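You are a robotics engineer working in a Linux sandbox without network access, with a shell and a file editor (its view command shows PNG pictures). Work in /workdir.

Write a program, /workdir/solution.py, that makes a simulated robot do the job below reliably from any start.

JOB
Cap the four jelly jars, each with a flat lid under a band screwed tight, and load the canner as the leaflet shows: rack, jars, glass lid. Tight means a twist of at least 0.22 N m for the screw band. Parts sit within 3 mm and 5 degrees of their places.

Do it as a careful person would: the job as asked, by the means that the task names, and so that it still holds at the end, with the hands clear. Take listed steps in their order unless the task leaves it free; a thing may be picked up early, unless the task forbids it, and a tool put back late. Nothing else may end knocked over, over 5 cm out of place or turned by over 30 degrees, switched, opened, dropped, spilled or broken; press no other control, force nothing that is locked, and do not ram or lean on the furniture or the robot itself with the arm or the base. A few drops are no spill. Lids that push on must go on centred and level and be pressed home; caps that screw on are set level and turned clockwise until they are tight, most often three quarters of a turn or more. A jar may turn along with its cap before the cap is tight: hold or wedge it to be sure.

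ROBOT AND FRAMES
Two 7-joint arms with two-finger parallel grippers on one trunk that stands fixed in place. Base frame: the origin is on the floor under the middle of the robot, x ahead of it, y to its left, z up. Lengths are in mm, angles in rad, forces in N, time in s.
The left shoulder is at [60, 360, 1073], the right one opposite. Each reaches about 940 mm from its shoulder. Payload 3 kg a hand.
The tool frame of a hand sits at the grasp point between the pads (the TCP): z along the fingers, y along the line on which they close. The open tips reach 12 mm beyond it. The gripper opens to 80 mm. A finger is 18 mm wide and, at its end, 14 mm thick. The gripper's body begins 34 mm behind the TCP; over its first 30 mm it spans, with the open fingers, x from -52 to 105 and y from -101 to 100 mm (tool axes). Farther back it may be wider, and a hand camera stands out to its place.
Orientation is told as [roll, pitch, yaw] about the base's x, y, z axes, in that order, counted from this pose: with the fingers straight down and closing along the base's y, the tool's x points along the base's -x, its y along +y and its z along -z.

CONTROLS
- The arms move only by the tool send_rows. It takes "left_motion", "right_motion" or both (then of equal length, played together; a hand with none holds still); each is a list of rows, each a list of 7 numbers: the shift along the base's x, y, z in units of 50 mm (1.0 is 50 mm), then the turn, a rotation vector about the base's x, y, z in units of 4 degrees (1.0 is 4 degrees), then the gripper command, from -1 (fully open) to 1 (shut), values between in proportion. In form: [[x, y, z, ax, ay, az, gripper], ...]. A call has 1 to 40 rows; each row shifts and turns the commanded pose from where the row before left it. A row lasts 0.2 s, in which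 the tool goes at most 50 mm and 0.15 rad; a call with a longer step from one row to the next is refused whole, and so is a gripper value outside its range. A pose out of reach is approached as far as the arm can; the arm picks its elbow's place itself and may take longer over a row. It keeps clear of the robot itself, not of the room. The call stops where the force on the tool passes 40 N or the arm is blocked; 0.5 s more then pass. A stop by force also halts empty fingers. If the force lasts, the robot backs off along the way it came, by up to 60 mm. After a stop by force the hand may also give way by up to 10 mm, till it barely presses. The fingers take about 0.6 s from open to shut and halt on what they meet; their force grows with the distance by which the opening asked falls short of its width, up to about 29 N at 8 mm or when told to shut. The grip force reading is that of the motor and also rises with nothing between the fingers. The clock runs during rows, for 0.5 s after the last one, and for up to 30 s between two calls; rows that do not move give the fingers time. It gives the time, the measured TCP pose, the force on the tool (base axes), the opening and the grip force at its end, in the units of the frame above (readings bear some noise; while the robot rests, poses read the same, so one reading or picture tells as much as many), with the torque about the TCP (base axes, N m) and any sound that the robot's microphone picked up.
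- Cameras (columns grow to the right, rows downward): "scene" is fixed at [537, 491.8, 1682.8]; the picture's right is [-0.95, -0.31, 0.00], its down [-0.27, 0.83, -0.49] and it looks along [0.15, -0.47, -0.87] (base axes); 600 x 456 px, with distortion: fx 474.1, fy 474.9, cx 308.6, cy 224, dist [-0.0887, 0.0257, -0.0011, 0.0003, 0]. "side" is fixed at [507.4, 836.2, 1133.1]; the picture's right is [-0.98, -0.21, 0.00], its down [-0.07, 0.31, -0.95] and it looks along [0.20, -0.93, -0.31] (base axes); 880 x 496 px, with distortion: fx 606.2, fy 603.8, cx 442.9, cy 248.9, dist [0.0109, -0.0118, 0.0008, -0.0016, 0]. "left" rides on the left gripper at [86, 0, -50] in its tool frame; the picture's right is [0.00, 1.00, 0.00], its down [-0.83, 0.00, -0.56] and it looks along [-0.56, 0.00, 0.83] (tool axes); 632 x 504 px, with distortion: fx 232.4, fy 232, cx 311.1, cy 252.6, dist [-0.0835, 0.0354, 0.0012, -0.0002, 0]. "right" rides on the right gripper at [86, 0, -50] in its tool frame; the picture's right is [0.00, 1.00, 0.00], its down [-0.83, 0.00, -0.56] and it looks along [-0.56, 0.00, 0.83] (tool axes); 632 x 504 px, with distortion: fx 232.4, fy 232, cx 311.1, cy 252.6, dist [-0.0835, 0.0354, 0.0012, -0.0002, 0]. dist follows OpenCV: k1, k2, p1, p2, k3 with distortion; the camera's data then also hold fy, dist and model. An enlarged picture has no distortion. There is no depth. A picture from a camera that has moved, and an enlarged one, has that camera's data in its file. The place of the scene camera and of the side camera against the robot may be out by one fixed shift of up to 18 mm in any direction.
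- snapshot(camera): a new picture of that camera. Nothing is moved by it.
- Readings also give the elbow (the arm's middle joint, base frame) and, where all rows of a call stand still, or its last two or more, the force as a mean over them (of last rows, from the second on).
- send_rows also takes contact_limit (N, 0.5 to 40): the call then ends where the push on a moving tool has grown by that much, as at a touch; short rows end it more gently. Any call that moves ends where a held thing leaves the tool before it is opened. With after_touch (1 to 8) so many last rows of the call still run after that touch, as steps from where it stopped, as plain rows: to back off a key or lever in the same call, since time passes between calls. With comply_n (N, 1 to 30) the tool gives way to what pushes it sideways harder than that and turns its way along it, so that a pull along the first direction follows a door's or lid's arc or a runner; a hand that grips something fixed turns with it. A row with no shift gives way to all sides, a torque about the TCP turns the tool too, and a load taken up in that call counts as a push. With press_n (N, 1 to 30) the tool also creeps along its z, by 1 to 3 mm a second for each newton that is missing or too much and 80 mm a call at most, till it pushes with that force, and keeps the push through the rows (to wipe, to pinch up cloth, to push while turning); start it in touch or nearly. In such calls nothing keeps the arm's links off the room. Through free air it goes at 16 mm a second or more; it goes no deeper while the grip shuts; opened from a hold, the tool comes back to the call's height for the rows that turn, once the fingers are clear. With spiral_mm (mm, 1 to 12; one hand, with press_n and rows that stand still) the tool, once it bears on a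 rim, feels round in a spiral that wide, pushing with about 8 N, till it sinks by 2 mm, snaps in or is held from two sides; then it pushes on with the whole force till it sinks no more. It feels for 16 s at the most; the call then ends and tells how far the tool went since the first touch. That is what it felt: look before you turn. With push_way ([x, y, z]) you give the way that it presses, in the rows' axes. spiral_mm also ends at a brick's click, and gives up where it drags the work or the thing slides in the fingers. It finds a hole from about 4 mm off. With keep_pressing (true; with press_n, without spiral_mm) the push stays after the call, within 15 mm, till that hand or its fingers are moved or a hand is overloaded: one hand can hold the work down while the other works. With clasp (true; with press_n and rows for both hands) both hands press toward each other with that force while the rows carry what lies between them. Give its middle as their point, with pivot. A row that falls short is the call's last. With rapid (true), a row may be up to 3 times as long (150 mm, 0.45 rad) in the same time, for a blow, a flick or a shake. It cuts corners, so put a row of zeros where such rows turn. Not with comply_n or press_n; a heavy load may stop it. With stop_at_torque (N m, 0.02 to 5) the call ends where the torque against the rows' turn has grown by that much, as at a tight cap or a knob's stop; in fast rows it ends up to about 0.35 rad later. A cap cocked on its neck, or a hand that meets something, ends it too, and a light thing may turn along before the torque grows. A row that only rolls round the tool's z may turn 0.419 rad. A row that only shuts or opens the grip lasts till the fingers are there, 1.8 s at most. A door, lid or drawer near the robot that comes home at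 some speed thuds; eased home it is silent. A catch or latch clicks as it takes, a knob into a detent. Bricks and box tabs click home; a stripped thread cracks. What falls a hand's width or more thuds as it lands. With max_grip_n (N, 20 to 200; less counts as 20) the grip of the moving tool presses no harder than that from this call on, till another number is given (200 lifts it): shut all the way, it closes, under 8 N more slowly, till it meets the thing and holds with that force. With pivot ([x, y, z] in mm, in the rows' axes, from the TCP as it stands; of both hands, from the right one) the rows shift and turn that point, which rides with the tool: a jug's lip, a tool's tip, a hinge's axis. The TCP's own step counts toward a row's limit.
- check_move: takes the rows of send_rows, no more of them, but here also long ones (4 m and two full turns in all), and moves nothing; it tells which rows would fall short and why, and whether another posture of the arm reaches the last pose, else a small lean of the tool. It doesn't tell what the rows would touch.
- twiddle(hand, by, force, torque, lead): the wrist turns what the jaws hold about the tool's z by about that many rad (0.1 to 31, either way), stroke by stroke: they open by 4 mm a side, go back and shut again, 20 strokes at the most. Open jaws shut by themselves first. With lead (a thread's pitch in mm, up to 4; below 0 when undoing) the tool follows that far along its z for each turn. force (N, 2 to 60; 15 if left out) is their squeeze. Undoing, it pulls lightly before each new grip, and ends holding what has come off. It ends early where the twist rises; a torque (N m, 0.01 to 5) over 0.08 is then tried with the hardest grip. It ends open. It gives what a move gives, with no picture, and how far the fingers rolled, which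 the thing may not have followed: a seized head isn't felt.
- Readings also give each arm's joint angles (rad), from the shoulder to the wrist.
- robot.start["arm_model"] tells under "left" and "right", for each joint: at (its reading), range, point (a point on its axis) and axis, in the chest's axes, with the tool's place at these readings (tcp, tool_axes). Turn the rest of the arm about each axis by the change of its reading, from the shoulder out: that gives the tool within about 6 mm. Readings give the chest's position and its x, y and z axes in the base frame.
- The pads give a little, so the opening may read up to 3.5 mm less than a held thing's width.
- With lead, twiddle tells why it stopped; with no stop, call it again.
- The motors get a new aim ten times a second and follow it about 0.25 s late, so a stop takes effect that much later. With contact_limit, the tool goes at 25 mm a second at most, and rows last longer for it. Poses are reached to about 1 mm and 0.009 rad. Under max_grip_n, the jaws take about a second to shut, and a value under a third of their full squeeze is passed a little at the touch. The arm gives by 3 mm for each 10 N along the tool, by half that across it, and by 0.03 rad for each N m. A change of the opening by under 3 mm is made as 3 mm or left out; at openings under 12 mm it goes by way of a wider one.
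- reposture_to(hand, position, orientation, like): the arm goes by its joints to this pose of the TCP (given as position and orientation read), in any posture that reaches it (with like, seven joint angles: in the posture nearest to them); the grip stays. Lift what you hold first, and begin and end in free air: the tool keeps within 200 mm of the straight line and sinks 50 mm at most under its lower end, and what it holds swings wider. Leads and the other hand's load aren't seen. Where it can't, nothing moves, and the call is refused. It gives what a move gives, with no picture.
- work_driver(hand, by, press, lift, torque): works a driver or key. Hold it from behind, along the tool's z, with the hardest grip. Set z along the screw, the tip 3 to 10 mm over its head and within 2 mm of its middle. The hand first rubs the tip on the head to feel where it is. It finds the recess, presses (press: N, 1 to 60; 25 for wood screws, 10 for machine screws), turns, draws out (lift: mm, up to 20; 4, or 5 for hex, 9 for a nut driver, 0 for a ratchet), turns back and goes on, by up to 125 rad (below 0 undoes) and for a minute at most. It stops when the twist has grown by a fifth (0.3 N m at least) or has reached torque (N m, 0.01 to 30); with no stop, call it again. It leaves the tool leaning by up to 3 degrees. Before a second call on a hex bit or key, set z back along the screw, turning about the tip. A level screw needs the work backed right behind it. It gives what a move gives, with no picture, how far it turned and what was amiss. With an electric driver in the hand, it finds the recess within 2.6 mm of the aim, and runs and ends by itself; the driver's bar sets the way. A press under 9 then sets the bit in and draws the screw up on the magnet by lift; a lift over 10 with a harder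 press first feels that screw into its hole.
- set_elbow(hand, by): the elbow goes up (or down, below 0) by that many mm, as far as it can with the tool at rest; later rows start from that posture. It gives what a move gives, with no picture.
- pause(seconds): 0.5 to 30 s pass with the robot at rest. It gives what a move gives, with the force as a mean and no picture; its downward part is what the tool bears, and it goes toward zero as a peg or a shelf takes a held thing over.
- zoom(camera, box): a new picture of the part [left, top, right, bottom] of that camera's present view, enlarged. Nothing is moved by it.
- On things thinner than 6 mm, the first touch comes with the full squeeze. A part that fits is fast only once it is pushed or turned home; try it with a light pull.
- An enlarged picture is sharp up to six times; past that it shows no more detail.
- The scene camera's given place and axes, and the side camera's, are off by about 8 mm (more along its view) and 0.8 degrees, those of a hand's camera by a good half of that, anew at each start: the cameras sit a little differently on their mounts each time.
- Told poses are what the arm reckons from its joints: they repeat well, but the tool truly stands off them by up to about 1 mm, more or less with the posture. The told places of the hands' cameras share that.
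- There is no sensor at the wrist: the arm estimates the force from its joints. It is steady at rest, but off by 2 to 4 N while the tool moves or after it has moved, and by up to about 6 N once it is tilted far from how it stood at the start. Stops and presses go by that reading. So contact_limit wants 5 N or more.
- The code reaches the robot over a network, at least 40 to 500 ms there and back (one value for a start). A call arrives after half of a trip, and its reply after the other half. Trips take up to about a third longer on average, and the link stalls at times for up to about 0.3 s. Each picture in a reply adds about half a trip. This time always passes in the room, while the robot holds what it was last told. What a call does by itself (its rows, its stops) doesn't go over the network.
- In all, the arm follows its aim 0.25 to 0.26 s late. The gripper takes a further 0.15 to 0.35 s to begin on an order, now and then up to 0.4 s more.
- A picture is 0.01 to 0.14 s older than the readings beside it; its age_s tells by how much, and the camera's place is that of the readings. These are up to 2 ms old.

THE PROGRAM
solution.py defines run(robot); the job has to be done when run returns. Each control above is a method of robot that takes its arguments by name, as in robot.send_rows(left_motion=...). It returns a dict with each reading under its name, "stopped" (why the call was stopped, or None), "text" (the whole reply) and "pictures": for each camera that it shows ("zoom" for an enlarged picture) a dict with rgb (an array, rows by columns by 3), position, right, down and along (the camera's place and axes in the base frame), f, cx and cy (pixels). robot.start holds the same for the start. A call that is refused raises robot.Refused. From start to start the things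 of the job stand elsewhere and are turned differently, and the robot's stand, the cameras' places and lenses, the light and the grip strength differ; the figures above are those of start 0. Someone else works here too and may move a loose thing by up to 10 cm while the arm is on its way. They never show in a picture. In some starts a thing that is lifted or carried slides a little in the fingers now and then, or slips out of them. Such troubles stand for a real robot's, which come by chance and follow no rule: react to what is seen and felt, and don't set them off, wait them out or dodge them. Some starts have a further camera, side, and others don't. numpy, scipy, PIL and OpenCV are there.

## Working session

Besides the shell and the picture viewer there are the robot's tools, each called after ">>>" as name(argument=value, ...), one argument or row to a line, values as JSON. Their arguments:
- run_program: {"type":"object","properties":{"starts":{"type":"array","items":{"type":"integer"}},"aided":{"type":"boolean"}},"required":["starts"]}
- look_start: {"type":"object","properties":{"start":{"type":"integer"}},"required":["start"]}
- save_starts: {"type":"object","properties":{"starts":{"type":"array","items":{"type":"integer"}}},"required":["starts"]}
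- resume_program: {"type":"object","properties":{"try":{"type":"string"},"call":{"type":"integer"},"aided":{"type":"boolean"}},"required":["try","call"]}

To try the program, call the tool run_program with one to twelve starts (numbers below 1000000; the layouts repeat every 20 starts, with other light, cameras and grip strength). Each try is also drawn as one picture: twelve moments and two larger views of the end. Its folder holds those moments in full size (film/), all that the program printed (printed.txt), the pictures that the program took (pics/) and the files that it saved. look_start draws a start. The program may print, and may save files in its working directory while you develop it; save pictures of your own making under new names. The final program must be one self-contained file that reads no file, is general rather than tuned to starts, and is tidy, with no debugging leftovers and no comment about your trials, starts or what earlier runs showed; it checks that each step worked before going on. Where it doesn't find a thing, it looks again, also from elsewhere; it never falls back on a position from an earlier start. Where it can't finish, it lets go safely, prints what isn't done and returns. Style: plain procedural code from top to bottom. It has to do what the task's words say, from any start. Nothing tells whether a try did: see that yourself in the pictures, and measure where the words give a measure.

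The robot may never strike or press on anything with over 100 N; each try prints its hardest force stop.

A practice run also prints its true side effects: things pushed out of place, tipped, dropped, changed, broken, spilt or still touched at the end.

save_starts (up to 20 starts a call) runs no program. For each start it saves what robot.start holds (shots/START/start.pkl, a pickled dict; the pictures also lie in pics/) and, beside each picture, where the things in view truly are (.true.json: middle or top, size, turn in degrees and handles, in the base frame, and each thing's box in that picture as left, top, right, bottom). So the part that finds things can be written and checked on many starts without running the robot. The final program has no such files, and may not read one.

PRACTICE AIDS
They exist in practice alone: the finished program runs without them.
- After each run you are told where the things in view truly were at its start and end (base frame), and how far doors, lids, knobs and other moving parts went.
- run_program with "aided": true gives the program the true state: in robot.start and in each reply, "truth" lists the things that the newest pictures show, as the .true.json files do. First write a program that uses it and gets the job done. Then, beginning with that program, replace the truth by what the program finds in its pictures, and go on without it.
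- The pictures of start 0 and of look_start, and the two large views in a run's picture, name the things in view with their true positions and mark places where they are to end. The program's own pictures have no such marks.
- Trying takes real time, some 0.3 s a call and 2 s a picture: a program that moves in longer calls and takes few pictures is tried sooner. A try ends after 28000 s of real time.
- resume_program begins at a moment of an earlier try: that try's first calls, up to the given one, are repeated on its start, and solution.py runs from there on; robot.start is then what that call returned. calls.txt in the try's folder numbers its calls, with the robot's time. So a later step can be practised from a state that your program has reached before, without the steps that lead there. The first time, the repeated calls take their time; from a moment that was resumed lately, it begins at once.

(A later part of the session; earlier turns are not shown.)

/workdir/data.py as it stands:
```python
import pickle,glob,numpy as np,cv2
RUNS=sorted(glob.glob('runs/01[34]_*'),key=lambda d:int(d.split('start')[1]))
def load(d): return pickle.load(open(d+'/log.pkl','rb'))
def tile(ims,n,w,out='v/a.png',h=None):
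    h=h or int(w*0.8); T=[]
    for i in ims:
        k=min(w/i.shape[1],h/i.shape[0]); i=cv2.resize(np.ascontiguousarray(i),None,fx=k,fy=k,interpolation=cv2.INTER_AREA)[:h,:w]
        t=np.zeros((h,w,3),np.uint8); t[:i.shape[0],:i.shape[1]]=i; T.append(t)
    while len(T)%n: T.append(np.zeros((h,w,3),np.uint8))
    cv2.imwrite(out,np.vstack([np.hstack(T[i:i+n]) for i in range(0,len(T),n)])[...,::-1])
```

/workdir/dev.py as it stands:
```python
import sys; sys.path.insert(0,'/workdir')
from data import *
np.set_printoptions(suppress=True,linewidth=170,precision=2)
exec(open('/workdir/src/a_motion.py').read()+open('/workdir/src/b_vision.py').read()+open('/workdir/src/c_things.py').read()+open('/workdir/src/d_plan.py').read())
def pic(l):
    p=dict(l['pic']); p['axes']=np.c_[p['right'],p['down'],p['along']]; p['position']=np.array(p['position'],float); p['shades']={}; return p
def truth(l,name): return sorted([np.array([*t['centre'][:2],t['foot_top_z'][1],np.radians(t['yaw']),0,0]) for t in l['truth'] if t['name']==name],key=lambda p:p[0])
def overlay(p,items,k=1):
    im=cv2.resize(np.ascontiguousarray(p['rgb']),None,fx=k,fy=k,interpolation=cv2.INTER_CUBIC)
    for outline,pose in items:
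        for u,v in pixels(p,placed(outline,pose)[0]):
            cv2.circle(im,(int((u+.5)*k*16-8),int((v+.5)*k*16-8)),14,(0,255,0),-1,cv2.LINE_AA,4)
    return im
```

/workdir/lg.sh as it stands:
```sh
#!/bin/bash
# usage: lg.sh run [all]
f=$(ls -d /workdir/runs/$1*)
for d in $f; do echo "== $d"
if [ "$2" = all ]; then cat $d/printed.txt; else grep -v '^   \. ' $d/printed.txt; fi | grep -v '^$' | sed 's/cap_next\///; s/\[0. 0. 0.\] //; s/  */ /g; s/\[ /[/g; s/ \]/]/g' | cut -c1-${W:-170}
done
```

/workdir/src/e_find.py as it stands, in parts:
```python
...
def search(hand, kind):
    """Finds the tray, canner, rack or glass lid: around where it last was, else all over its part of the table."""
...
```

```bash
cd /workdir && cat > fl.sh <<'EOF'
#!/bin/bash
# fl.sh run from to
W=400 ./lg.sh $1 all | sed -n "$2,$3p" | grep -v "view/travel\|recover/set\|recover/travel\|search\|take_hold/travel\|put/travel\|withdraw\|park/" | sed 's/lay_band/lb/; s/lay_lid/ll/; s/take_hold/th/; s/set_opening/so/; s/NOTE stopped in row/ST/; s/(left hand): the force on the tool changed.*//; s/(right hand): the force on the tool changed.*//; s/NOTE stops so far.*//; s/check_unmoved/cu/' | awk '!/th\/lower/ || /ST/' | cut -c1-${C:-150}
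EOF
chmod +x fl.sh; ./fl.sh 021_start0 140 335 | grep -v "GOODS\|pick/th\|PLAN\|pick l"
```

```text
 . 147 t269 ll/put l [699.5 169.3 860.2] e[0.2 -0.1 0.3] y-1.290 l-0.000 w47.1 g18.4 F[0.5, -1.1, 1.1] M0.08
FIT 148 ll/put/held_pose lid [699.74 169.45 852.51] [-0. -1.5 -0.1] d[0.2 0.1 0.6] s0.91/60 | [700.0, 169.0] 853.0 y-91.0 t0
CHK 149 ll/put/cu jar [699.27 169.36 813.35] ds0.74/108 | [699.0, 170.0] 814.0
 . 150 t272 ll/put/lower l [699.1 169.5 836.8] e[-0.2 0.2 0.6] y-1.290 l-0.002 w47.1 g18.7 F[0.1, -0.6, 0.5] M-0.01
 . 151 t274 ll/put/lower l [699.6 169.5 828.6] e[0.3 0.2 0.4] y-1.290 l-0.002 w47.1 g18.5 F[-0.9, 0.9, 0.3] M0.04
 . 152 t275 ll/put/lower l [699.7 169.7 825.7] e[0.4 0.4 8.5] y-1.290 l-0.002 w47.1 g18.6 F[-0.3, -0.2, 0.9] M0.01 ST 5 
 . 153 t277 ll/put/let_go/so l [699.7 169.7 825.6] y-1.290 l-0.002 w58.1 g0.0 F[-0.3, -0.3, 0.4] M0.01
 . 154 t278 ll/put/let_go l [699.3 169.8 850.4] e[-0.4 0.1 -0.3] y-1.290 l-0.002 w58.1 g0.1 F[-0.6, -0.6, -1.4] M-0.01
FIT 157 ll/locate lidded [700.46 169.28 815.05] d[1.2 -0.1 0.2] s0.96/60 | [700.0, 170.0] 815.0 y-91.0 t0
FIT 159 lb/locate lidded [700.43 169.54 814.82] d[-0. 0.3 -0.2] s0.96/60 | [700.0, 170.0] 815.0 y-91.0 t0
FIT 161 lb/pick/locate band [784.22 332.98 767.31] d[0.2 0.9 -0.7] s0.87/120 | [784.0, 333.0] 768.0 y-92.0 t0
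 . 172 t305 lb/put l [700.2 169.9 859.7] e[-0.2 0.4 0.1] y-1.154 l0.000 w54.7 g28.6 F[-0.7, -0.7, 0.2] M0.11
FIT 173 lb/put/held_pose band [700.46 170.63 859.81] [-0.1 0. -0.] d[0.3 0.7 2.1] s0.85/137 | [700.0, 170.0] 859.0 y-92.0 t0
CHK 174 lb/put/cu lidded [700.43 169.54 814.82] ds0.95/32 | [700.0, 170.0] 815.0
 . 175 t309 lb/put/lower l [700.2 168.6 834.7] e[-0.5 -0.4 0.2] y-1.145 l0.000 w54.7 g28.8 F[0.0, -0.8, 1.2] M0.02
 . 176 t310 lb/put/lower l [700.5 168.8 828.1] e[-0.2 -0.2 1.6] y-1.145 l0.000 w54.7 g29.1 F[-2.3, 0.7, 4.8] M0.12
 . 177 t312 lb/put/lower l [701. 168.1 827.1] e[0.3 -0.9 11.6] y-1.145 l0.000 w54.9 g29.1 F[0.3, 1.2, 0.5] M0.14 ST 4 
Setback: the band did not come to rest at its place.
FIT 200 lb/locate lidded [700.84 169.61 814.68] d[0.2 -0.4 -0.8] s0.96/60 | [701.0, 170.0] 815.0 y-92.0 t0
 . 202 t358 lb/put l [700.8 169.3 859.1] e[-0. -0.3 -0.4] y-1.293 l-0.004 w54.9 g28.8 F[0.4, 0.7, 0.0] M0.03
FIT 203 lb/put/held_pose band [701.07 170.06 859.42] [-8.1 2. 1.2] d[0.3 0.8 2.3] s0.87/137 | [701.0, 170.0] 861.0 y-100.0 t2
CHK 204 lb/put/cu lidded [700.84 169.61 814.68] ds0.96/33 | [701.0, 170.0] 815.0
 . 205 t361 lb/put l [700.9 169.2 859.1] e[-0.1 0.2 -0.3] y-1.293 l-0.035 w54.9 g29.1 F[-0.2, -0.2, -0.7] M-0.02
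 . 206 t363 lb/put/lower l [701.5 168.8 834.3] e[0.5 -0.2 0.2] y-1.285 l-0.042 w54.9 g28.9 F[-1.0, -0.5, 0.3] M0.04
 . 207 t364 lb/put/lower l [701.2 168.4 827.9] e[0.2 -0.6 1.8] y-1.285 l-0.042 w54.9 g28.6 F[-2.1, -1.3, 5.0] M-0.01
 . 208 t366 lb/put/lower l [701. 167.6 827.7] e[-0. -1.4 12.6] y-1.293 l-0.042 w54.7 g28.8 F[-0.2, -0.5, -0.1] M0.04 ST 4 
Setback: the band did not come to rest at its place.
 . 213 t374 recover/put_back/put l [784.7 333.3 804.7] e[0.5 0.3 0.4] y-1.221 l-0.040 w54.7 g28.8 F[-0.9, -0.8, 0.2] M-0.06
FIT 214 recover/put_back/put/held_pose band [784.94 334.02 805.01] [-4. 3. 1.9] d[0.2 0.7 2.3] s0.70/137 | [785.0, 334.0] 807.0 y-97.0 t4
 . 215 t376 recover/put_back/put l [784.4 332.8 804.3] e[-0. 0.4 -0.1] y-1.215 l-0.101 w54.7 g29.0 F[-1.5, -0.1, 0.8] M-0.12
 . 216 t379 recover/put_back/put/lower l [784.8 332.5 779.6] e[0.4 0.1 0.6] y-1.215 l-0.099 w54.7 g29.2 F[-0.6, -0.7, 0.6] M0.04
 . 217 t380 recover/put_back/put/lower l [784.6 332.4 771.1] e[0.2 -0. 0.1] y-1.215 l-0.099 w54.9 g29.0 F[-1.0, -0.3, -0.4] M0.0
 . 218 t382 recover/put_back/put/lower l [785.1 333.3 768.6] e[0.7 0.9 8.6] y-1.215 l-0.099 w54.7 g28.8 F[-1.4, -0.1, 0.1] M0.08 ST 5 
 . 219 t383 recover/put_back/put/let_go/so l [784.2 332.9 768.7] y-1.224 l-0.099 w62.9 g0.0 F[-1.1, -0.4, -1.0] M0.04
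 . 220 t385 recover/put_back/put/let_go l [783.9 332.5 793.1] e[-1.2 -0.8 -0.5] y-1.224 l-0.099 w62.9 g0.0 F[-0.2, -0.5, -1.0] M0.02
FIT 236 lb/locate lidded [701.51 170.43 815.05] d[0.8 -0.4 -0.4] s0.96/60 | [702.0, 170.0] 815.0 y-92.0 t0
FIT 238 lb/pick/locate band [784.42 333.4 767.53] d[0.4 1.1 -0.5] s0.87/120 | [784.0, 334.0] 768.0 y-97.0 t0
 . 249 t439 lb/put l [701.4 171.1 859.9] e[-0.1 0.7 0.] y-1.152 l-0.000 w54.1 g28.6 F[0.4, 0.4, -0.2] M0.0
FIT 250 lb/put/held_pose band [701.4 171.68 859.2] [-0. 0.1 -0.1] d[0. 0.6 1.3] s0.85/137 | [702.0, 171.0] 859.0 y-98.0 t0
CHK 251 lb/put/cu lidded [701.51 170.43 815.05] ds0.96/32 | [702.0, 170.0] 815.0
 . 252 t442 lb/put/lower l [702.2 170.4 835.5] e[0.5 0.5 -0.] y-1.152 l-0.000 w54.1 g29.1 F[0.4, -0.2, 1.0] M-0.05
 . 253 t444 lb/put/lower l [702.4 170.1 830.] e[0.7 0.2 2.5] y-1.145 l0.000 w54.1 g28.8 F[-1.8, 1.0, 5.3] M-0.14
 . 254 t445 lb/put/lower l [702.2 168.9 828.8] e[0.5 -1. 12.3] y-1.147 l-0.002 w54.1 g28.5 F[0.7, -0.2, -0.3] M-0.02 ST 5 
Setback: the band did not come to rest at its place.
FIT 274 lb/locate lidded [702.04 170.23 814.66] d[-0.2 1. 3.2] s0.96/60 | [702.0, 170.0] 815.0 y-92.0 t0
 . 276 t488 lb/put l [702.1 169.8 859.] e[0.1 -0.4 -0.5] y-1.295 l-0.002 w54.1 g28.2 F[-0.4, 0.0, 0.1] M0.12
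FIT 277 lb/put/held_pose band [702.29 171.08 858.44] [-8.1 0. 0.7] d[0.2 1.3 1.4] s0.84/137 | [702.0, 171.0] 858.0 y-107.0 t1
CHK 278 lb/put/cu lidded [702.04 170.23 814.66] ds0.95/32 | [702.0, 170.0] 815.0
 . 279 t492 lb/put/lower l [703. 169.5 835.1] e[0.6 0.4 0.1] y-1.286 l-0.002 w54.1 g28.8 F[-0.8, 0.4, 0.3] M-0.03
 . 280 t493 lb/put/lower l [703.2 169.6 829.3] e[0.8 0.5 2.3] y-1.286 l-0.002 w54.1 g28.5 F[-2.0, -0.2, 4.1] M-0.04
 . 281 t495 lb/put/lower l [703.1 169.2 829.2] e[0.7 0.1 13.2] y-1.286 l-0.002 w54.1 g29.0 F[0.3, -0.3, 2.6] M-0.06 ST 4 
Setback: the band did not come to rest at its place.
 . 286 t503 recover/put_back/put l [784.1 333.7 804.4] e[-0.3 0.3 -0.1] y-1.222 l-0.002 w54.1 g28.4 F[-1.5, 0.0, 0.4] M-0.05
FIT 287 recover/put_back/put/held_pose band [784.22 334.74 804.17] [-4. 0.1 0.4] d[0.1 1. 1.8] s0.72/137 | [784.0, 335.0] 804.0 y-103.0 t0
 . 288 t506 recover/put_back/put/lower l [784.3 332.9 779.9] e[-0.4 0.4 0.1] y-1.222 l-0.002 w54.1 g28.7 F[-0.6, 1.3, -0.4] M-0.03
 . 289 t508 recover/put_back/put/lower l [784.6 332.6 771.3] e[-0.1 0.1 -0.5] y-1.222 l-0.002 w54.1 g28.5 F[-0.6, -0.3, 0.8] M0.04
 . 290 t510 recover/put_back/put/lower l [785.1 332.6 769.2] e[0.4 0.1 8.4] y-1.222 l-0.002 w54.1 g28.8 F[0.1, -0.1, 0.5] M0.02 ST 5 
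 . 291 t511 recover/put_back/put/let_go/so l [784.1 332.2 769.3] y-1.222 l-0.002 w63.3 g0.1 F[0.3, -0.4, 0.3] M0.02
 . 292 t513 recover/put_back/put/let_go l [784.4 332.9 793.8] e[-0.7 0.3 -0.4] y-1.222 l-0.002 w63.3 g0.0 F[-0.3, 0.2, -1.4] M0.09
FIT 308 lb/locate lidded [701.91 169.92 814.92] d[-0.7 0.7 -0.6] s0.96/60 | [702.0, 170.0] 815.0 y-91.0 t0
FIT 310 lb/pick/locate band [784.7 332.91 767.28] d[0.5 0.5 -0.7] s0.87/120 | [784.0, 333.0] 768.0 y-103.0 t0
 . 321 t567 lb/put l [701.9 169.9 859.1] e[-0. -0. -0.6] y-1.145 l0.000 w54.3 g28.5 F[-0.2, 0.3, 1.0] M0.12
FIT 322 lb/put/held_pose band [702.02 170.84 858.53] [0.1 -0.2 0.3] d[0.1 0.9 1.4] s0.84/137 | [702.0, 171.0] 858.0 y-102.0 t0
CHK 323 lb/put/cu lidded [701.91 169.92 814.92] d[0. 0.6 0.] s0.95/32 | [702.0, 170.0] 815.0
 . 324 t571 lb/put/lower l [702.7 169.2 835.4] e[0.5 0. 0.1] y-1.152 l0.000 w54.3 g29.1 F[-0.1, 0.8, -1.0] M-0.1
 . 325 t572 lb/put/lower l [703.1 169. 829.3] e[0.9 -0.2 2.] y-1.154 l0.000 w54.1 g28.9 F[-1.3, 1.0, 3.6] M-0.11
 . 326 t574 lb/put/lower l [703.1 168.8 828.3] e[0.9 -0.4 12.] y-1.154 l0.002 w54.1 g28.9 F[-0.7, -0.6, 0.3] M-0.04 ST 4 
Setback: the band did not come to rest at its place.
```

```bash
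cd /workdir && ./fl.sh 021_start0 545 640 | grep -v "GOODS\|pick/th\|PLAN\|pick l"; C=400 ./fl.sh 021_start4 665 682; grep MOUNT runs/021*/printed.txt
```

```text
 . 536 t956 bring_nearer/put l [784. 332.6 849.1] e[-0. -0.1 -0.3] y-2.826 l-0.173 w47.9 g29.1 F[-0.9, -1.1, -0.5] M0.01
FIT 537 bring_nearer/put/held_pose jar [783.86 332.71 849.32] [0.1 -0.2 -0.4] d[-0.1 0.1 1.2] s0.64/167 | [784.0, 333.0] 849.0 y-92.0 t0
 . 538 t959 bring_nearer/put/lower l [784.4 333.1 825.5] e[0.3 0.3 0.3] y-2.835 l-0.171 w47.9 g29.1 F[-0.4, -0.9, -1.2] M-0.03
 . 539 t961 bring_nearer/put/lower l [784.2 332.8 816.7] e[0.1 0. -0.5] y-2.835 l-0.171 w47.9 g28.8 F[-0.5, -0.7, -1.0] M0.0
 . 540 t963 bring_nearer/put/lower l [784.5 333.1 814.2] e[0.4 0.3 8.] y-2.835 l-0.173 w47.9 g28.8 F[0.1, 0.4, 0.8] M-0.02 ST 6 
 . 541 t964 bring_nearer/put/let_go/so l [784.5 333.2 814.2] y-2.835 l-0.173 w61.8 g0.0 F[-0.2, 0.3, 1.1] M0.0
 . 542 t966 bring_nearer/put/let_go l [783.8 332.4 838.7] e[-0.7 -0.7 -0.5] y-2.829 l-0.173 w61.8 g0.0 F[-0.3, -0.9, -0.9] M0.11
FIT 545 ll/locate jar [784.28 332.76 812.95] d[0.2 0. -0.4] s0.86/150 | [784.0, 333.0] 814.0 y-92.0 t0
FIT 547 ll/pick/locate lid [861.62 247.57 765.12] d[0.8 0.2 -0.9] s0.94/60 | [862.0, 248.0] 766.0 y-92.0 t0
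 . 558 t993 ll/put l [784. 332.8 859.4] e[-0.3 0. -0.] y-0.239 l0.101 w46.7 g17.2 F[-1.2, -0.1, 0.6] M-0.01
FIT 559 ll/put/held_pose lid [782.72 332.88 853.43] [0. -1.3 -3.5] d[-1.3 0.1 2.3] s0.52/60 | [783.0, 333.0] 853.0 y-92.0 t0
CHK 560 ll/put/cu jar [784.28 332.76 812.95] d[1.8 0. 0.] s0.72/126 | [784.0, 333.0] 814.0
 . 561 t995 ll/put l [785.2 332.9 860.] e[0.1 0.3 0.6] y-0.239 l0.164 w46.7 g17.7 F[-1.0, -0.6, -1.2] M0.02
 . 562 t997 ll/put/lower l [785.4 332.1 834.6] e[0.3 -0.5 0.4] y-0.238 l0.171 w46.7 g17.5 F[-0.8, -0.1, 2.0] M0.02
 . 563 t999 ll/put/lower l [785.3 332. 826.7] e[0.2 -0.6 0.5] y-0.238 l0.171 w46.7 g17.3 F[-0.6, -0.6, 1.8] M0.01
 . 564 t1001 ll/put/lower l [786. 332.9 826.8] e[0.9 0.3 11.6] y-0.238 l0.169 w46.7 g17.8 F[0.0, -0.3, 0.9] M-0.06 ST 4 
Setback: the lid did not come to rest at its place.
FIT 585 ll/locate jar [784.35 332.97 813.05] d[-0. -0.9 3.] s0.89/145 | [784.0, 333.0] 814.0 y-93.0 t0
 . 587 t1046 ll/put l [784.1 332.9 858.9] e[-0.3 -0.1 -0.6] y-1.290 l0.168 w46.7 g17.8 F[-0.7, -0.4, 0.5] M-0.01
FIT 588 ll/put/held_pose lid [784.19 334.14 851.83] [-60.2 -4.8 -1.4] d[0.1 1.2 1.2] s0.87/60 | [784.0, 334.0] 854.0 y-152.0 t4
CHK 589 ll/put/cu jar [784.35 332.97 813.05] d[0.6 -0.6 0.] s0.54/145 | [784.0, 333.0] 814.0
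 . 590 t1048 ll/put l [784.3 333.1 859.8] e[-0.2 0.6 0.4] y-1.289 l0.257 w46.7 g17.7 F[-0.4, -0.3, 0.0] M-0.06
 . 591 t1050 ll/put/lower l [784.7 332.6 835.6] e[0.2 0.1 0.2] y-1.291 l0.255 w46.7 g17.8 F[-2.0, -0.4, 1.0] M0.0
 . 592 t1052 ll/put/lower l [784.7 332.6 827.6] e[0.2 0.1 0.2] y-1.289 l0.255 w46.7 g17.7 F[-0.6, -0.2, 2.2] M0.0
 . 593 t1054 ll/put/lower l [784.6 332.6 827.6] e[0.1 0.1 11.2] y-1.290 l0.255 w46.7 g17.1 F[-0.3, 0.8, 1.8] M-0.04 ST 4 
Setback: the lid did not come to rest at its place.
 . 598 t1062 recover/put_back/put l [862.3 248.1 808.] e[0.7 0.5 -0.4] y-0.174 l0.251 w46.7 g17.2 F[-1.0, 0.4, 0.5] M-0.1
FIT 599 recover/put_back/put/held_pose lid [862.62 248.28 800.72] [4. -1.6 -10.3] d[0.3 0.2 1.] s0.62/60 | [863.0, 248.0] 805.0 y-88.0 t8
 . 600 t1064 recover/put_back/put l [860.1 248.2 808.5] e[0.1 0.4 0.2] y-0.170 l0.436 w46.7 g17.7 F[-1.0, 0.7, 0.3] M-0.13
 . 601 t1066 recover/put_back/put/lower l [860.1 248.3 783.8] e[0.1 0.5 -0.4] y-0.169 l0.435 w46.7 g18.0 F[-0.9, 0.0, 0.9] M-0.01
 . 602 t1068 recover/put_back/put/lower l [860.5 248.1 777.5] e[0.5 0.3 1.3] y-0.168 l0.435 w46.7 g17.5 F[-1.1, 1.1, 5.3] M-0.05
 . 603 t1070 recover/put_back/put/lower l [861.6 247.9 773.] e[1.6 0.1 7.8] y-0.166 l0.438 w46.9 g17.7 F[-2.0, 0.0, 1.3] M-0.04 ST 7 
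 . 604 t1071 recover/put_back/put/let_go/so l [861.6 247.9 773.] y-0.167 l0.436 w58.0 g0.1 F[-1.7, -0.1, 0.8] M-0.03
 . 605 t1073 recover/put_back/put/let_go l [862.3 247.7 797.4] e[0.7 -0.2 -0.6] y-0.165 l0.433 w58.0 g0.1 F[-1.3, 0.1, -0.7] M-0.1
FIT 621 ll/locate jar [784.19 332.92 812.7] d[0. -1.3 2.7] s0.89/150 | [784.0, 333.0] 814.0 y-93.0 t0
FIT 623 ll/pick/locate lid [863.91 246.99 765.17] d[-1.8 -0.6 3.2] s0.95/60 | [864.0, 247.0] 766.0 y-88.0 t0
FIT 660 place_glass/find_canner/locate canner [731.03 -35.59 849.05] [-0.5 0. 0.] d[-0.2 -0.2 1.1] s0.85/204 | [732.0, -36.0] 850.0 y0.0 t0
FIT 662 place_glass/pick/locate glass [839.04 -400.27 758.28] d[0.1 -0.3 0.4] s0.91/170 | [840.0, -400.0] 793.0 y-90.0 t0
PLAN right glass merit 4.00 gap 4.00 grip 30.00 lean 0.00 yaw -0.03
 . 664 t1054 place_glass/pick/th r [838.7 -400.7 828.5] e[-0.3 -0.4 0.2] y-0.030 l0.002 w61.2 g0.1 F[-0.6, 0.1, 0.7] M-0.07
CHK 665 place_glass/pick/th/cu glass [839.04 -400.27 758.28] ds0.75/170 | [840.0, -400.0] 793.0
 . 669 t1061 place_glass/pick/th/shut/so r [839.1 -400.1 788.2] y-0.030 l0.000 w31.7 g26.4 F[-0.7, 0.1, -1.0] M0.03
 . 670 t1062 place_glass/pick r [839.1 -399.9 802.9] e[-0. 0.3 -0.4] y-0.030 l-0.002 w31.7 g27.0 F[-0.2, 0.4, -5.2] M-0.02
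Setback: the right arm was stopped on its way.
runs/021_start0/printed.txt:MOUNT [ -2.35  -2.19   1.51   0.63  -0.08   1.07 765.5 ] 24 [0.11 0.18 0.28]
runs/021_start0/printed.txt:MOUNT [ -1.29  -2.88  15.29   0.32  -0.51  -0.6  751.81] 71 [0.14 0.22 1.37]
runs/021_start3/printed.txt:MOUNT [ -0.91   1.18  13.21   0.17   0.48   0.28 765.88] 20 [0.24 0.43 0.63]
runs/021_start3/printed.txt:MOUNT [ -2.95   2.65   1.44  -0.14  -0.09   0.39 752.42] 70 [0.17 0.29 1.01]
runs/021_start4/printed.txt:MOUNT [  3.72   0.16   9.61  -0.01   0.47   0.   766.46] 23 [0.17 0.4  0.49]
runs/021_start4/printed.txt:MOUNT [ -0.5    2.8   -1.54  -0.48  -0.45  -0.7  752.53] 71 [0.22 0.34 1.37]
runs/021_start5/printed.txt:MOUNT [ -0.83  -3.9    1.54   0.32   0.58   0.03 765.66] 24 [0.12 0.24 0.39]
runs/021_start5/printed.txt:MOUNT [ -1.     0.04   9.42  -0.73   0.66  -0.08 752.08] 70 [0.13 0.17 0.63]
runs/021_start6/printed.txt:MOUNT [  2.91   0.28   3.27   0.36   0.68  -1.15 765.84] 23 [0.1  0.15 0.21]
runs/021_start6/printed.txt:MOUNT [ -1.3   -0.46   1.01  -0.07   0.12   0.5  752.66] 70 [0.17 0.29 0.8 ]
runs/021_start7/printed.txt:MOUNT [ -0.73   0.9    1.51  -0.56   0.09   0.41 765.43] 23 [0.27 0.48 0.59]
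```

```bash
cd /workdir && cat > t18.py <<'EOF'
from dev import *
R={}
for run in sorted(glob.glob('runs/021_*')):
    for l in load(run):
        if 'pose' not in l or not l['truth'] or l['support']<0.6: continue
        t=l['truth'][0]; e=l['pose'][:2]-t['centre'][:2]
        if np.hypot(*e)>4 or t['tilt']>1 : continue
        r=np.array(l['pic']['right'][:2]); r/=np.linalg.norm(r); a=np.array([-r[1],r[0]])
        if a@np.array(l['pic']['along'][:2])<0: a=-a
        w=l['where'].split('/')[-1]
        if w=='search': continue
        R.setdefault((l['kind'],w),{}).setdefault(run[-1],[]).append((e@a,e@r,l['pose'][2]-t['foot_top_z'][1],*e))
for k in sorted(R):
    v=np.vstack(list(R[k].values())); print(k,len(v),'mean',v.mean(0),'sd',v.std(0))
    if k[0] in('band','lid','jar'):
        for s,x in R[k].items(): print('      ',s,len(x),np.mean(x,0),np.std(x,0))
EOF
python3 t18.py
```

```text
('band', 'held_pose') 30 mean [-0.38 -0.15  0.69 -0.41  0.28] sd [0.64 0.64 0.79 0.74 0.44]
       0 8 [-0.21  0.04  0.37 -0.08  0.17] [0.44 0.32 0.28 0.38 0.4 ]
       3 4 [ 0.62  0.57  0.89  0.82 -0.08] [0.16 0.42 0.14 0.34 0.33]
       4 4 [-0.67  0.02  2.5  -0.37  0.51] [0.43 0.28 0.3  0.54 0.15]
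       5 5 [-0.39 -1.05  0.22 -1.35 -0.05] [0.76 0.31 0.2  0.25 0.2 ]
       6 4 [-0.66 -0.51  0.65 -0.84  0.27] [0.19 0.47 0.2  0.26 0.31]
       7 5 [-0.98 -0.    0.08 -0.68  0.87] [0.24 0.65 0.31 0.37 0.3 ]
('band', 'locate') 28 mean [ 0.14  0.01  0.03  0.01 -0.15] sd [0.39 0.65 0.91 0.68 0.35]
       0 6 [ 0.35  0.25 -0.59  0.37 -0.33] [0.21 0.36 0.13 0.22 0.23]
       3 4 [ 0.33  0.93  0.2   1.03 -0.03] [0.39 0.23 0.17 0.12 0.33]
       4 4 [ 0.11  0.15  2.03  0.08 -0.18] [0.52 0.27 0.18 0.46 0.37]
       5 4 [ 0.26 -0.85 -0.25 -0.84 -0.41] [0.42 0.5  0.17 0.43 0.4 ]
       6 5 [-0.19 -0.56  0.09 -0.61 -0.01] [0.22 0.14 0.19 0.12 0.16]
       7 5 [ 0.02  0.11 -0.81  0.02  0.06] [0.22 0.48 0.14 0.45 0.3 ]
('canner', 'locate') 37 mean [ 0.02  0.37 -0.45 -0.22  0.44] sd [0.9  0.67 0.9  0.94 0.53]
('capped', 'held_pose') 64 mean [-0.16 -0.11  0.55 -0.19  0.09] sd [0.56 0.61 0.84 0.72 0.4 ]
('capped', 'locate') 110 mean [ 0.19  0.1   0.11 -0.16 -0.13] sd [0.55 0.72 0.93 0.67 0.61]
('glass', 'held_pose') 3 mean [  0.09  -0.   -34.43   0.16  -0.05] sd [1.   0.53 0.6  0.97 0.55]
('glass', 'locate') 11 mean [ -0.05   0.27 -34.53  -0.05   0.25] sd [0.97 0.37 0.52 0.98 0.35]
('jar', 'held_pose') 3 mean [ 0.45 -0.02  0.49 -0.42 -0.06] sd [0.28 0.28 0.19 0.28 0.31]
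       0 1 [ 0.22  0.23  0.32 -0.14 -0.29] [0. 0. 0. 0. 0.]
       5 1 [ 0.84  0.13  0.75 -0.8  -0.27] [0. 0. 0. 0. 0.]
       6 1 [ 0.29 -0.41  0.38 -0.33  0.37] [0. 0. 0. 0. 0.]
('jar', 'locate') 31 mean [ 0.07  0.04 -0.17 -0.05 -0.15] sd [0.46 0.64 0.92 0.66 0.4 ]
       0 7 [ 0.1   0.26 -0.96  0.31 -0.15] [0.26 0.23 0.22 0.13 0.24]
       3 5 [ 0.37  0.61 -0.1   0.72 -0.51] [0.67 0.23 0.17 0.3  0.38]
       4 5 [-0.15  0.26  1.74  0.02 -0.06] [0.24 0.39 0.24 0.39 0.38]
       5 5 [ 0.28 -0.78 -0.49 -1.   -0.26] [0.54 0.42 0.15 0.07 0.28]
       6 5 [-0.03 -0.69 -0.19 -0.78  0.04] [0.34 0.28 0.24 0.25 0.11]
       7 4 [-0.23  0.58 -0.82  0.36  0.08] [0.23 0.38 0.16 0.25 0.62]
('lid', 'held_pose') 21 mean [-0.3  -0.26  0.03 -0.44  0.01] sd [0.7  0.56 0.85 0.76 0.44]
       0 3 [-0.3  -0.04 -0.28 -0.12  0.28] [0.24 0.06 0.18 0.11 0.22]
       3 3 [ 0.83  0.33 -0.34  0.75 -0.59] [0.33 0.42 0.28 0.32 0.27]
       4 4 [-0.42  0.16  1.65 -0.26  0.25] [0.66 0.08 0.25 0.65 0.3 ]
       5 4 [-0.58 -1.05 -0.13 -1.3  -0.42] [0.9  0.25 0.33 0.59 0.32]
       6 4 [-0.5  -0.29 -0.36 -0.63  0.22] [0.18 0.44 0.23 0.31 0.14]
       7 3 [-0.62 -0.55 -0.72 -0.8   0.35] [0.2  0.41 0.24 0.34 0.14]
('lid', 'locate') 24 mean [ 0.17 -0.14 -0.19 -0.17 -0.22] sd [0.39 0.57 0.89 0.6  0.28]
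       0 5 [ 0.33  0.13 -0.76  0.09 -0.24] [0.31 0.19 0.11 0.39 0.21]
       3 4 [ 0.5   0.71  0.11  0.8  -0.52] [0.44 0.35 0.22 0.28 0.28]
       4 4 [ 0.09 -0.19  1.52 -0.25 -0.17] [0.27 0.32 0.34 0.31 0.18]
       5 4 [ 0.24 -0.59 -0.77 -0.73 -0.37] [0.34 0.47 0.31 0.15 0.22]
       6 4 [-0.06 -0.69 -0.16 -0.7  -0.03] [0.22 0.3  0.12 0.32 0.18]
       7 3 [-0.22 -0.31 -1.15 -0.38  0.08] [0.2  0.19 0.21 0.23 0.12]
('lidded', 'locate') 56 mean [-0.11 -0.07  0.33 -0.12  0.03] sd [0.58 0.54 0.8  0.64 0.48]
('rack', 'held_pose') 3 mean [  0.76   0.95 -82.7    0.79   0.93] sd [0.26 0.08 0.3  0.24 0.07]
('rack', 'locate') 32 mean [  0.42   0.29 -81.6   -0.09   0.41] sd [0.92 0.72 1.15 1.1  0.47]
```

```bash
cd /workdir && cat > t19.py <<'EOF'
import re,glob,numpy as np
np.set_printoptions(suppress=True,precision=1)
num=lambda s:np.array([float(x) for x in re.findall(r'-?\d+\.?\d*',s)])
for run in sorted(glob.glob('runs/021_*')):
    L=open(run+'/printed.txt').read().split('\n'); print(run)
    for i,l in enumerate(L):
        v=re.search(r'\[([^\]]*)\]',l)
        if 'FIT' in l and 'lay_lid/locate jar' in l: jar=num(v[1])
        if 'FIT' in l and 'lay_band/locate lidded' in l: lid=num(v[1])
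        if 'FIT' in l and 'lay_band/pick/locate band' in l: band=num(v[1])
        if 'lay_band/pick/take_hold/shut' in l: g=num(v[1]); yg=float(re.search(r' y(-?[\d.]+)',l)[1])
        if 'lay_band/put/lower' in l and 'stopped' not in l: before=num(v[1])
        if 'lay_band/put/lower' in l and 'stopped' in l:
            t=num(v[1]); y=float(re.search(r' y(-?[\d.]+)',l)[1])
            off=(band-g)[:2]@[np.cos(yg),np.sin(yg)]*np.array([np.cos(y),np.sin(y)])
            d=before[:2]+off-jar[:2]; d2=t[:2]+off-jar[:2]
            print('  top %.1f'%(t[2]+band[2]-g[2]-jar[2]+814),'lid-jar',(lid-jar)[:2],'band-jar',d,'%.1f'%np.hypot(*d),'at touch',d2,'%.1f'%np.hypot(*d2),L[i+1][:8])
EOF
python3 t19.py; C=300 W=400 ./lg.sh 021_start4 all | sed -n '677,681p' | cut -c1-420
```

```text
runs/021_start0
  top 822.7 lid-jar [ 0.7 -0.5] band-jar [ 1.  -0.7] 1.2 at touch [ 1.  -0.9] 1.3    . 71 
  top 826.2 lid-jar [1.2 0.2] band-jar [ 1.2 -0.5] 1.3 at touch [ 1.7 -1.2] 2.0 Setback:
  top 826.8 lid-jar [1.6 0.2] band-jar [ 1.9 -0.8] 2.1 at touch [ 1.7 -1.6] 2.4 Setback:
  top 827.3 lid-jar [2.2 1.1] band-jar [3.1 0.9] 3.2 at touch [ 2.9 -0.3] 2.9 Setback:
  top 827.7 lid-jar [2.8 0.9] band-jar [3.9 0.4] 3.9 at touch [3.8 0. ] 3.8 Setback:
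  top 826.7 lid-jar [2.6 0.6] band-jar [ 3.8 -0.2] 3.8 at touch [ 3.8 -0.4] 3.8 Setback:
  top 825.4 lid-jar [3.2 0.7] band-jar [3.5 0. ] 3.5 at touch [ 3.1 -0.2] 3.1    . 355
  top 823.2 lid-jar [ 0.7 -0.2] band-jar [ 0.7 -0.2] 0.7 at touch [ 1.7 -0.1] 1.7    . 462
  top 822.9 lid-jar [ 0.8 -0.4] band-jar [ 0.7 -0.7] 1.0 at touch [ 1.3 -0.9] 1.6    . 676
runs/021_start3
  top 822.8 lid-jar [0.5 0.2] band-jar [ 0.5 -0.1] 0.5 at touch [ 1.3 -0.1] 1.3    . 71 
  top 822.5 lid-jar [ 1.4 -0.1] band-jar [ 1.4 -0.6] 1.5 at touch [ 1.3 -0.6] 1.4    . 192
  top 822.4 lid-jar [0.9 0.2] band-jar [1.7 0.5] 1.8 at touch [ 1.3 -0. ] 1.3    . 298
  top 822.8 lid-jar [0.9 0.1] band-jar [0.7 0.1] 0.7 at touch [ 0.9 -0. ] 0.9    . 434
runs/021_start4
  top 823.3 lid-jar [-0.2  0.2] band-jar [0.3 0. ] 0.3 at touch [0.7 0.2] 0.8    . 71 
  top 822.5 lid-jar [ 0.7 -0.3] band-jar [ 0.8 -0.9] 1.2 at touch [ 0.6 -0.4] 0.7    . 193
  top 822.5 lid-jar [ 0.4 -0. ] band-jar [0.8 0.1] 0.8 at touch [ 1.2 -0.1] 1.2    . 310
  top 822.5 lid-jar [1.  0.5] band-jar [ 1.7 -0.5] 1.7 at touch [ 2.2 -0.3] 2.2    . 437
runs/021_start5
  top 827.4 lid-jar [-0.8 -0.4] band-jar [-0.6  0.1] 0.6 at touch [-1.2 -0.4] 1.3 Setback:
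  top 822.1 lid-jar [-1.3 -0.6] band-jar [-0.9 -1.3] 1.6 at touch [-0.7 -1.2] 1.4    . 97 
  top 822.8 lid-jar [-0.6 -0.2] band-jar [-0.4  0.3] 0.5 at touch [-0.8  0.4] 0.9    . 209
  top 822.4 lid-jar [ 0.5 -0.9] band-jar [ 0.6 -1.4] 1.6 at touch [ 0.9 -1. ] 1.4    . 322
  top 822.6 lid-jar [ 0.8 -0.3] band-jar [ 1.9 -0.6] 2.0 at touch [ 2.1 -0.8] 2.2    . 448
runs/021_start6
  top 822.8 lid-jar [-0.1  0. ] band-jar [ 0.4 -0.2] 0.5 at touch [ 0.8 -0.2] 0.9    . 71 
  top 822.8 lid-jar [-0.9  0.4] band-jar [-0.6  0.8] 0.9 at touch [-1.3  1. ] 1.6    . 184
  top 822.8 lid-jar [0.1 0.1] band-jar [ 0.2 -0.4] 0.5 at touch [ 1.1 -0.4] 1.2    . 324
  top 823.0 lid-jar [ 0.1 -0.5] band-jar [-0.3  0.1] 0.3 at touch [0.4 0.3] 0.5    . 453
runs/021_start7
  top 826.0 lid-jar [0.6 0. ] band-jar [ 1.3 -0.1] 1.3 at touch [ 1.3 -0.6] 1.4 Setback:
  top 823.7 lid-jar [0.9 0.1] band-jar [ 1.  -0.4] 1.1 at touch [ 1.3 -1. ] 1.7    . 101
  top 826.7 lid-jar [ 1.1 -0.3] band-jar [ 1.7 -1.3] 2.1 at touch [ 1.7 -1.6] 2.3 Setback:
  top 825.5 lid-jar [ 1.3 -0.3] band-jar [ 1.9 -1.3] 2.3 at touch [ 2.  -1.8] 2.7 Setback:
  top 822.7 lid-jar [1.8 0.2] band-jar [ 2.1 -0.2] 2.1 at touch [ 1.6 -0. ] 1.6    . 329
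  top 823.9 lid-jar [ 1.1 -0.9] band-jar [ 1.6 -1.6] 2.3 at touch [ 1.6 -2.2] 2.7    . 447
  top 823.3 lid-jar [ 0.6 -6.4] band-jar [ 1.9 -6. ] 6.3 at touch [ 3.6 -5.4] 6.5    . 513
 . 669 t1061 place_glass/pick/take_hold/shut/set_opening r [839.1 -400.1 788.2] y-0.030 l0.000 w31.7 g26.4 F[-0.7, 0.1, -1.0] M0.03
 . 670 t1062 place_glass/pick r [839.1 -399.9 802.9] e[-0. 0.3 -0.4] y-0.030 l-0.002 w31.7 g27.0 F[-0.2, 0.4, -5.2] M-0.02
 . 671 t1064 place_glass/put/travel r [839.1 -400.1 881.] e[-0. 0. -24.] y-0.030 l-0.002 w0.0 g19.3 F[0.1, -0.3, -0.4] M0.06 NOTE stopped in row 5 (right hand): the held thing left the tool; the commanded pose is now the measured one
Setback: the right arm was stopped on its way.
 . 672 t1065 recover/set_opening l [519.5 399.4 1020.3] y-0.004 l-0.002 w61.2 g0.0 F[-1.1, 0.1, 0.5] M-0.05
```

```bash
cd /workdir && cat > t20.py <<'EOF'
from dev import *
import sys
for run in sorted(glob.glob('runs/%s_*'%sys.argv[1])):
    for l in load(run):
        if 'pose' not in l or not l['where'].endswith('held_pose'): continue
        d=l['pose']-l['guess']; t=(l['truth'] or [dict(tilt=-1)])[0]
        if np.hypot(*d[:2])>2 or not -1<d[2]<3 or np.hypot(*d[4:])>0.03 or l['support']<0.65 or t['tilt']>1: print(run[-7:],l['n'],l['where'][:30],l['kind'],d[:3].round(1),np.degrees(d[3:]).round(1),'%.2f'%l['support'],'t',t['tilt'])
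EOF
python3 t20.py 021; grep -h "twist_tight" runs/021_start{3,4}/printed.txt | sed 's/.*twist_tight//' | awk '{print $0}' | sed -E 's/.* y(-?[0-9.]+) l.* w([0-9.]+) g([0-9.]+) F.* M(-?[0-9.]+) R(-?[0-9.]+).*/\1:\4/' | tr '\n' ' '
```

```text
_start0 203 lay_band/put/held_pose band [0.3 0.8 2.3] [0.  2.  1.2] 0.87 t 2
_start0 214 recover/put_back/put/held_pose band [0.2 0.7 2.3] [0.  3.  1.9] 0.70 t 4
_start0 349 lay_band/put/held_pose band [0.2 1.  1.5] [0.  2.  1.3] 0.83 t 2
_start0 537 bring_nearer/put/held_pose jar [-0.1  0.1  1.2] [ 0.  -0.2 -0.4] 0.64 t 0
_start0 559 lay_lid/put/held_pose lid [-1.3  0.1  2.3] [ 0.  -1.3 -3.5] 0.52 t 0
_start0 588 lay_lid/put/held_pose lid [0.1 1.2 1.2] [ 0.  -4.8 -1.4] 0.87 t 4
_start0 599 recover/put_back/put/held_pose lid [0.3 0.2 1. ] [  0.   -1.6 -10.3] 0.62 t 8
_start0 635 lay_lid/put/held_pose lid [-0.6  0.7  1. ] [ 0.  -1.2 -4.6] 0.56 t 0
_start0 671 lay_band/put/held_pose band [-0.3  0.9  1.4] [ 0.   0.  -0.1] 0.62 t 0
_start0 740 tighten/put/held_pose capped [ 1.2 -2.1  0.2] [ 0.  -0.2 -0.6] 0.83 t 1
_start0 781 place_rack/put/held_pose rack [-1.   0.9  1.7] [ 0.   0.2 -0.4] 0.64 t 0
_start0 807 place_rack/put/held_pose rack [-1.2 -0.4  0.7] [ 0.2 -0.2 -0.6] 0.64 t 0
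_start0 946 place_glass/put/held_pose glass [-0.2 -0.1  0.5] [0.  0.  0.2] 0.53 t 0
_start3 372 bring_nearer/put/held_pose jar [ 0.1 -0.4  0.3] [ 0.   0.6 -0.4] 0.58 t 0
_start3 394 lay_lid/put/held_pose lid [-0.1  0.4  1.1] [ 0.  -0.2 -1.3] 0.59 t 0
_start3 529 place_rack/put/held_pose rack [-0.7  0.9  0.8] [ 0.3  0.3 -0. ] 0.61 t 0
_start3 667 place_glass/put/held_pose glass [0.2 0.5 0.3] [0.  0.  0.2] 0.63 t 0
_start4 385 bring_nearer/put/held_pose jar [-0.7 -0.4  0.9] [ 0.   0.  -0.1] 0.57 t 0
_start4 531 place_rack/put/held_pose rack [ 0.  -0.5  0.7] [0.  0.2 0.1] 0.59 t 0
_start4 698 place_glass/put/held_pose glass [0.6 0.2 1.5] [ 0.  -0.3  0.3] 0.62 t 0
_start5 270 tighten/put/held_pose capped [-1.4  1.4 -0.3] [ 0.   0.1 -0.1] 0.85 t 0
_start5 396 bring_nearer/put/held_pose jar [-0.1  0.2  1. ] [ 0.   0.3 -0.2] 0.63 t 0
_start5 418 lay_lid/put/held_pose lid [-1.2 -0.1  0.5] [ 0.  -0.1 -0.7] 0.64 t 0
_start5 548 place_rack/put/held_pose rack [0.2 0.4 1. ] [-0.2  0.3  0.1] 0.60 t 0
_start5 686 place_glass/put/held_pose glass [ 0.1  0.1 -0.2] [0.  0.  0.2] 0.57 t 0
_start6 131 tighten/put/held_pose capped [-1.4  1.7  0.8] [0.  0.3 0.3] 0.90 t 0
_start6 401 bring_nearer/put/held_pose jar [-0.   0.7  0.6] [ 0.  -0.4 -0.1] 0.63 t 0
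_start6 549 place_rack/put/held_pose rack [-0.5 -0.3  0.6] [ 0.3  0.1 -0.3] 0.58 t 0
_start7 95 lay_band/put/held_pose band [-0.5  0.5  2.1] [0.  3.3 1.5] 0.87 t 4
_start7 277 lay_band/put/held_pose band [-0.6  0.6  2.6] [0.  1.4 0.9] 0.92 t 2
_start7 288 recover/put_back/put/held_pose band [-0.1  0.6  2.1] [0.  6.4 2.8] 0.74 t 7
_start7 486 bring_nearer/put/held_pose lidded [ 1.3  0.4 -1.1] [0.  0.6 1.6] 0.60 t 5
_start7 508 lay_band/put/held_pose band [-1.6 -0.4 -2.2] [ 0.  -0.5  0.1] 0.68 t 0
_start7 681 clear_hands/put_back/put/held_ jar [1.6 0.  3.9] [ 0.  -1.1  5.4] 0.67 t 3
-0.939:0.37 -0.960:0.21 -0.983:0.17 -1.003:0.29 -1.016:0.4 -1.035:0.46 -0.930:0.49 -0.932:0.52 -0.935:0.41 -0.958:0.59 -0.929:0.25 -0.943:0.33 -0.958:0.42 -0.981:0.45 -0.998:0.41 -1.025:0.3 -1.058:0.2 -1.081:0.14 -1.121:0.14 -1.161:0.26 -1.178:0.33 -1.204:0.19 -1.225:0.08 -1.265:0.1 -1.300:0.28 -1.318:0.42 -1.333:0.66 -0.932:0.29 -0.948:0.39 -0.972:0.39 -0.988:0.42 -1.011:0.42 -1.033:0.4 -1.053:0.36 -1.073:0.27 -1.096:0.31 -1.119:0.26 -1.143:0.18 -1.152:0.46 -0.929:0.44 -0.942:0.64 -0.927:0.46 
```

```bash
cd /workdir && for s in 0 3 4 5 6 7; do grep -h "twist_tight\|tighten/shut" runs/021_start$s/printed.txt | sed -E 's/.*tighten\/shut.* M(-?[0-9.]+).*/\n [R0 \1]/; s/.* y(-?[0-9.]+) l.* w([0-9.]+) g([0-9.]+) F.* M(-?[0-9.]+) R(-?[0-9.]+).*/\1:\4,\5/' | tr '\n' ' ' | sed 's/ \[R0/\n[R0/g'; echo; grep -h "twist_tight" runs/021_start$s/printed.txt | head -1 | grep -o " g[0-9.]*"; done; python3 - <<'EOF'
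import re,glob,numpy as np
M=[]
for f in glob.glob('/workdir/runs/021_*/printed.txt'):
    for l in open(f):
        if 'view/travel l' in l: M.append(float(re.search(r' M(-?[\d.]+)',l)[1]))
M=np.array(M); print(len(M),M.mean(),M.std(),np.percentile(M,[0,1,5,95,99,100]))
EOF
```

```text
 
[R0 -0.27] -0.923:0.43,-0.69 -0.948:0.65,-0.69  
[R0 0.05] -0.925:0.15,-0.42 -0.965:0.47,-0.56  
[R0 -0.31] -0.930:0.39,-0.8 -0.953:0.48,-0.83  
[R0 -0.29] -0.930:0.23,-0.38 -0.950:0.18,-0.48 -0.969:0.25,-0.53 -0.991:0.23,-0.48 -1.009:0.19,-0.46 -1.042:0.06,-0.26 -1.080:0.24,-0.7 -1.093:0.32,-0.69 -1.110:0.4,-0.83 -1.127:0.42,-0.99 -1.142:0.51,-1.03 
 g29.4
 
[R0 0.18] -0.939:0.37,0.02 -0.960:0.21,0.05 -0.983:0.17,0.06 -1.003:0.29,-0.03 -1.016:0.4,-0.17 -1.035:0.46,-0.22  
[R0 0.0] -0.930:0.49,-0.34  
[R0 0.17] -0.932:0.52,-0.31  
[R0 0.33] -0.935:0.41,-0.26 -0.958:0.59,-0.32 
 g20.5
 
[R0 -0.51] -0.929:0.25,-0.88 -0.943:0.33,-0.93 -0.958:0.42,-1.08 -0.981:0.45,-1.08 -0.998:0.41,-0.99 -1.025:0.3,-0.89 -1.058:0.2,-0.92 -1.081:0.14,-0.81 -1.121:0.14,-0.78 -1.161:0.26,-0.69 -1.178:0.33,-0.69 -1.204:0.19,-0.63 -1.225:0.08,-0.58 -1.265:0.1,-0.61 -1.300:0.28,-0.81 -1.318:0.42,-0.91 -1.333:0.66,-1.02  
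[R0 -0.15] -0.932:0.29,-0.59 -0.948:0.39,-0.61 -0.972:0.39,-0.58 -0.988:0.42,-0.52 -1.011:0.42,-0.49 -1.033:0.4,-0.47 -1.053:0.36,-0.42 -1.073:0.27,-0.39 -1.096:0.31,-0.25 -1.119:0.26,-0.27 -1.143:0.18,-0.17 -1.152:0.46,-0.41  
[R0 -0.45] -0.929:0.44,-0.66 -0.942:0.64,-0.8  
[R0 -0.33] -0.927:0.46,-0.73 
 g26.8
 
[R0 0.05] -0.937:0.23,-0.27 -0.960:0.19,-0.15 -0.976:0.23,-0.15 -0.999:0.24,-0.23 -1.016:0.35,-0.57 -1.033:0.37,-0.6 -1.052:0.49,-0.65  
[R0 0.06] -0.927:0.19,-0.3 -0.944:0.3,-0.25 -0.964:0.34,-0.3 -0.993:0.19,-0.13 -1.021:0.02,0.0 -1.058:-0.1,0.08 -1.091:0.44,-0.48 -1.114:0.57,-0.56  
[R0 -0.08] -0.932:0.46,-0.53  
[R0 -0.03] -0.934:0.4,-0.4 -0.962:0.23,-0.23 -0.979:0.21,-0.28 -1.003:0.05,-0.23 -1.042:0.33,-0.36 -1.052:0.37,-0.49 -1.072:0.52,-0.66 
 g40.1
 
[R0 0.67] -0.925:0.35,0.15 -0.953:0.28,0.16 -0.972:0.1,0.37 -1.023:0.22,0.4 -1.042:0.01,0.44 -1.077:0.2,0.42 -1.092:0.56,-0.03  
[R0 0.47] -0.934:0.38,0.14 -0.948:0.52,0.08  
[R0 0.55] -0.939:0.17,0.28 -0.960:0.11,0.3 -0.995:0.45,0.04 -1.019:0.6,-0.11  
[R0 0.56] -0.936:0.14,0.34 -0.979:0.13,0.38 -1.014:0.49,0.13 
 g28.9
 
[R0 0.05] -0.936:0.28,-0.12 -0.963:0.13,-0.01 -1.002:0.16,-0.09 -1.021:0.24,-0.1 -1.035:0.26,-0.26 -1.047:0.41,-0.31 -1.065:0.48,-0.44  
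[R0 -0.07] -0.932:0.29,-0.43 -0.953:0.4,-0.37 -0.979:0.33,-0.34 -1.000:0.3,-0.31 -1.016:0.41,-0.34 -1.040:0.32,-0.25 -1.061:0.35,-0.24 -1.082:0.23,-0.26 -1.103:0.11,-0.25 -1.146:0.17,-0.04 -1.168:0.26,-0.08 -1.182:0.12,-0.04 -1.213:0.61,-0.47 
 g26.9
600 -0.02786666666666667 0.08589207698553394 [-0.32 -0.22 -0.17  0.11  0.19  0.27]
```

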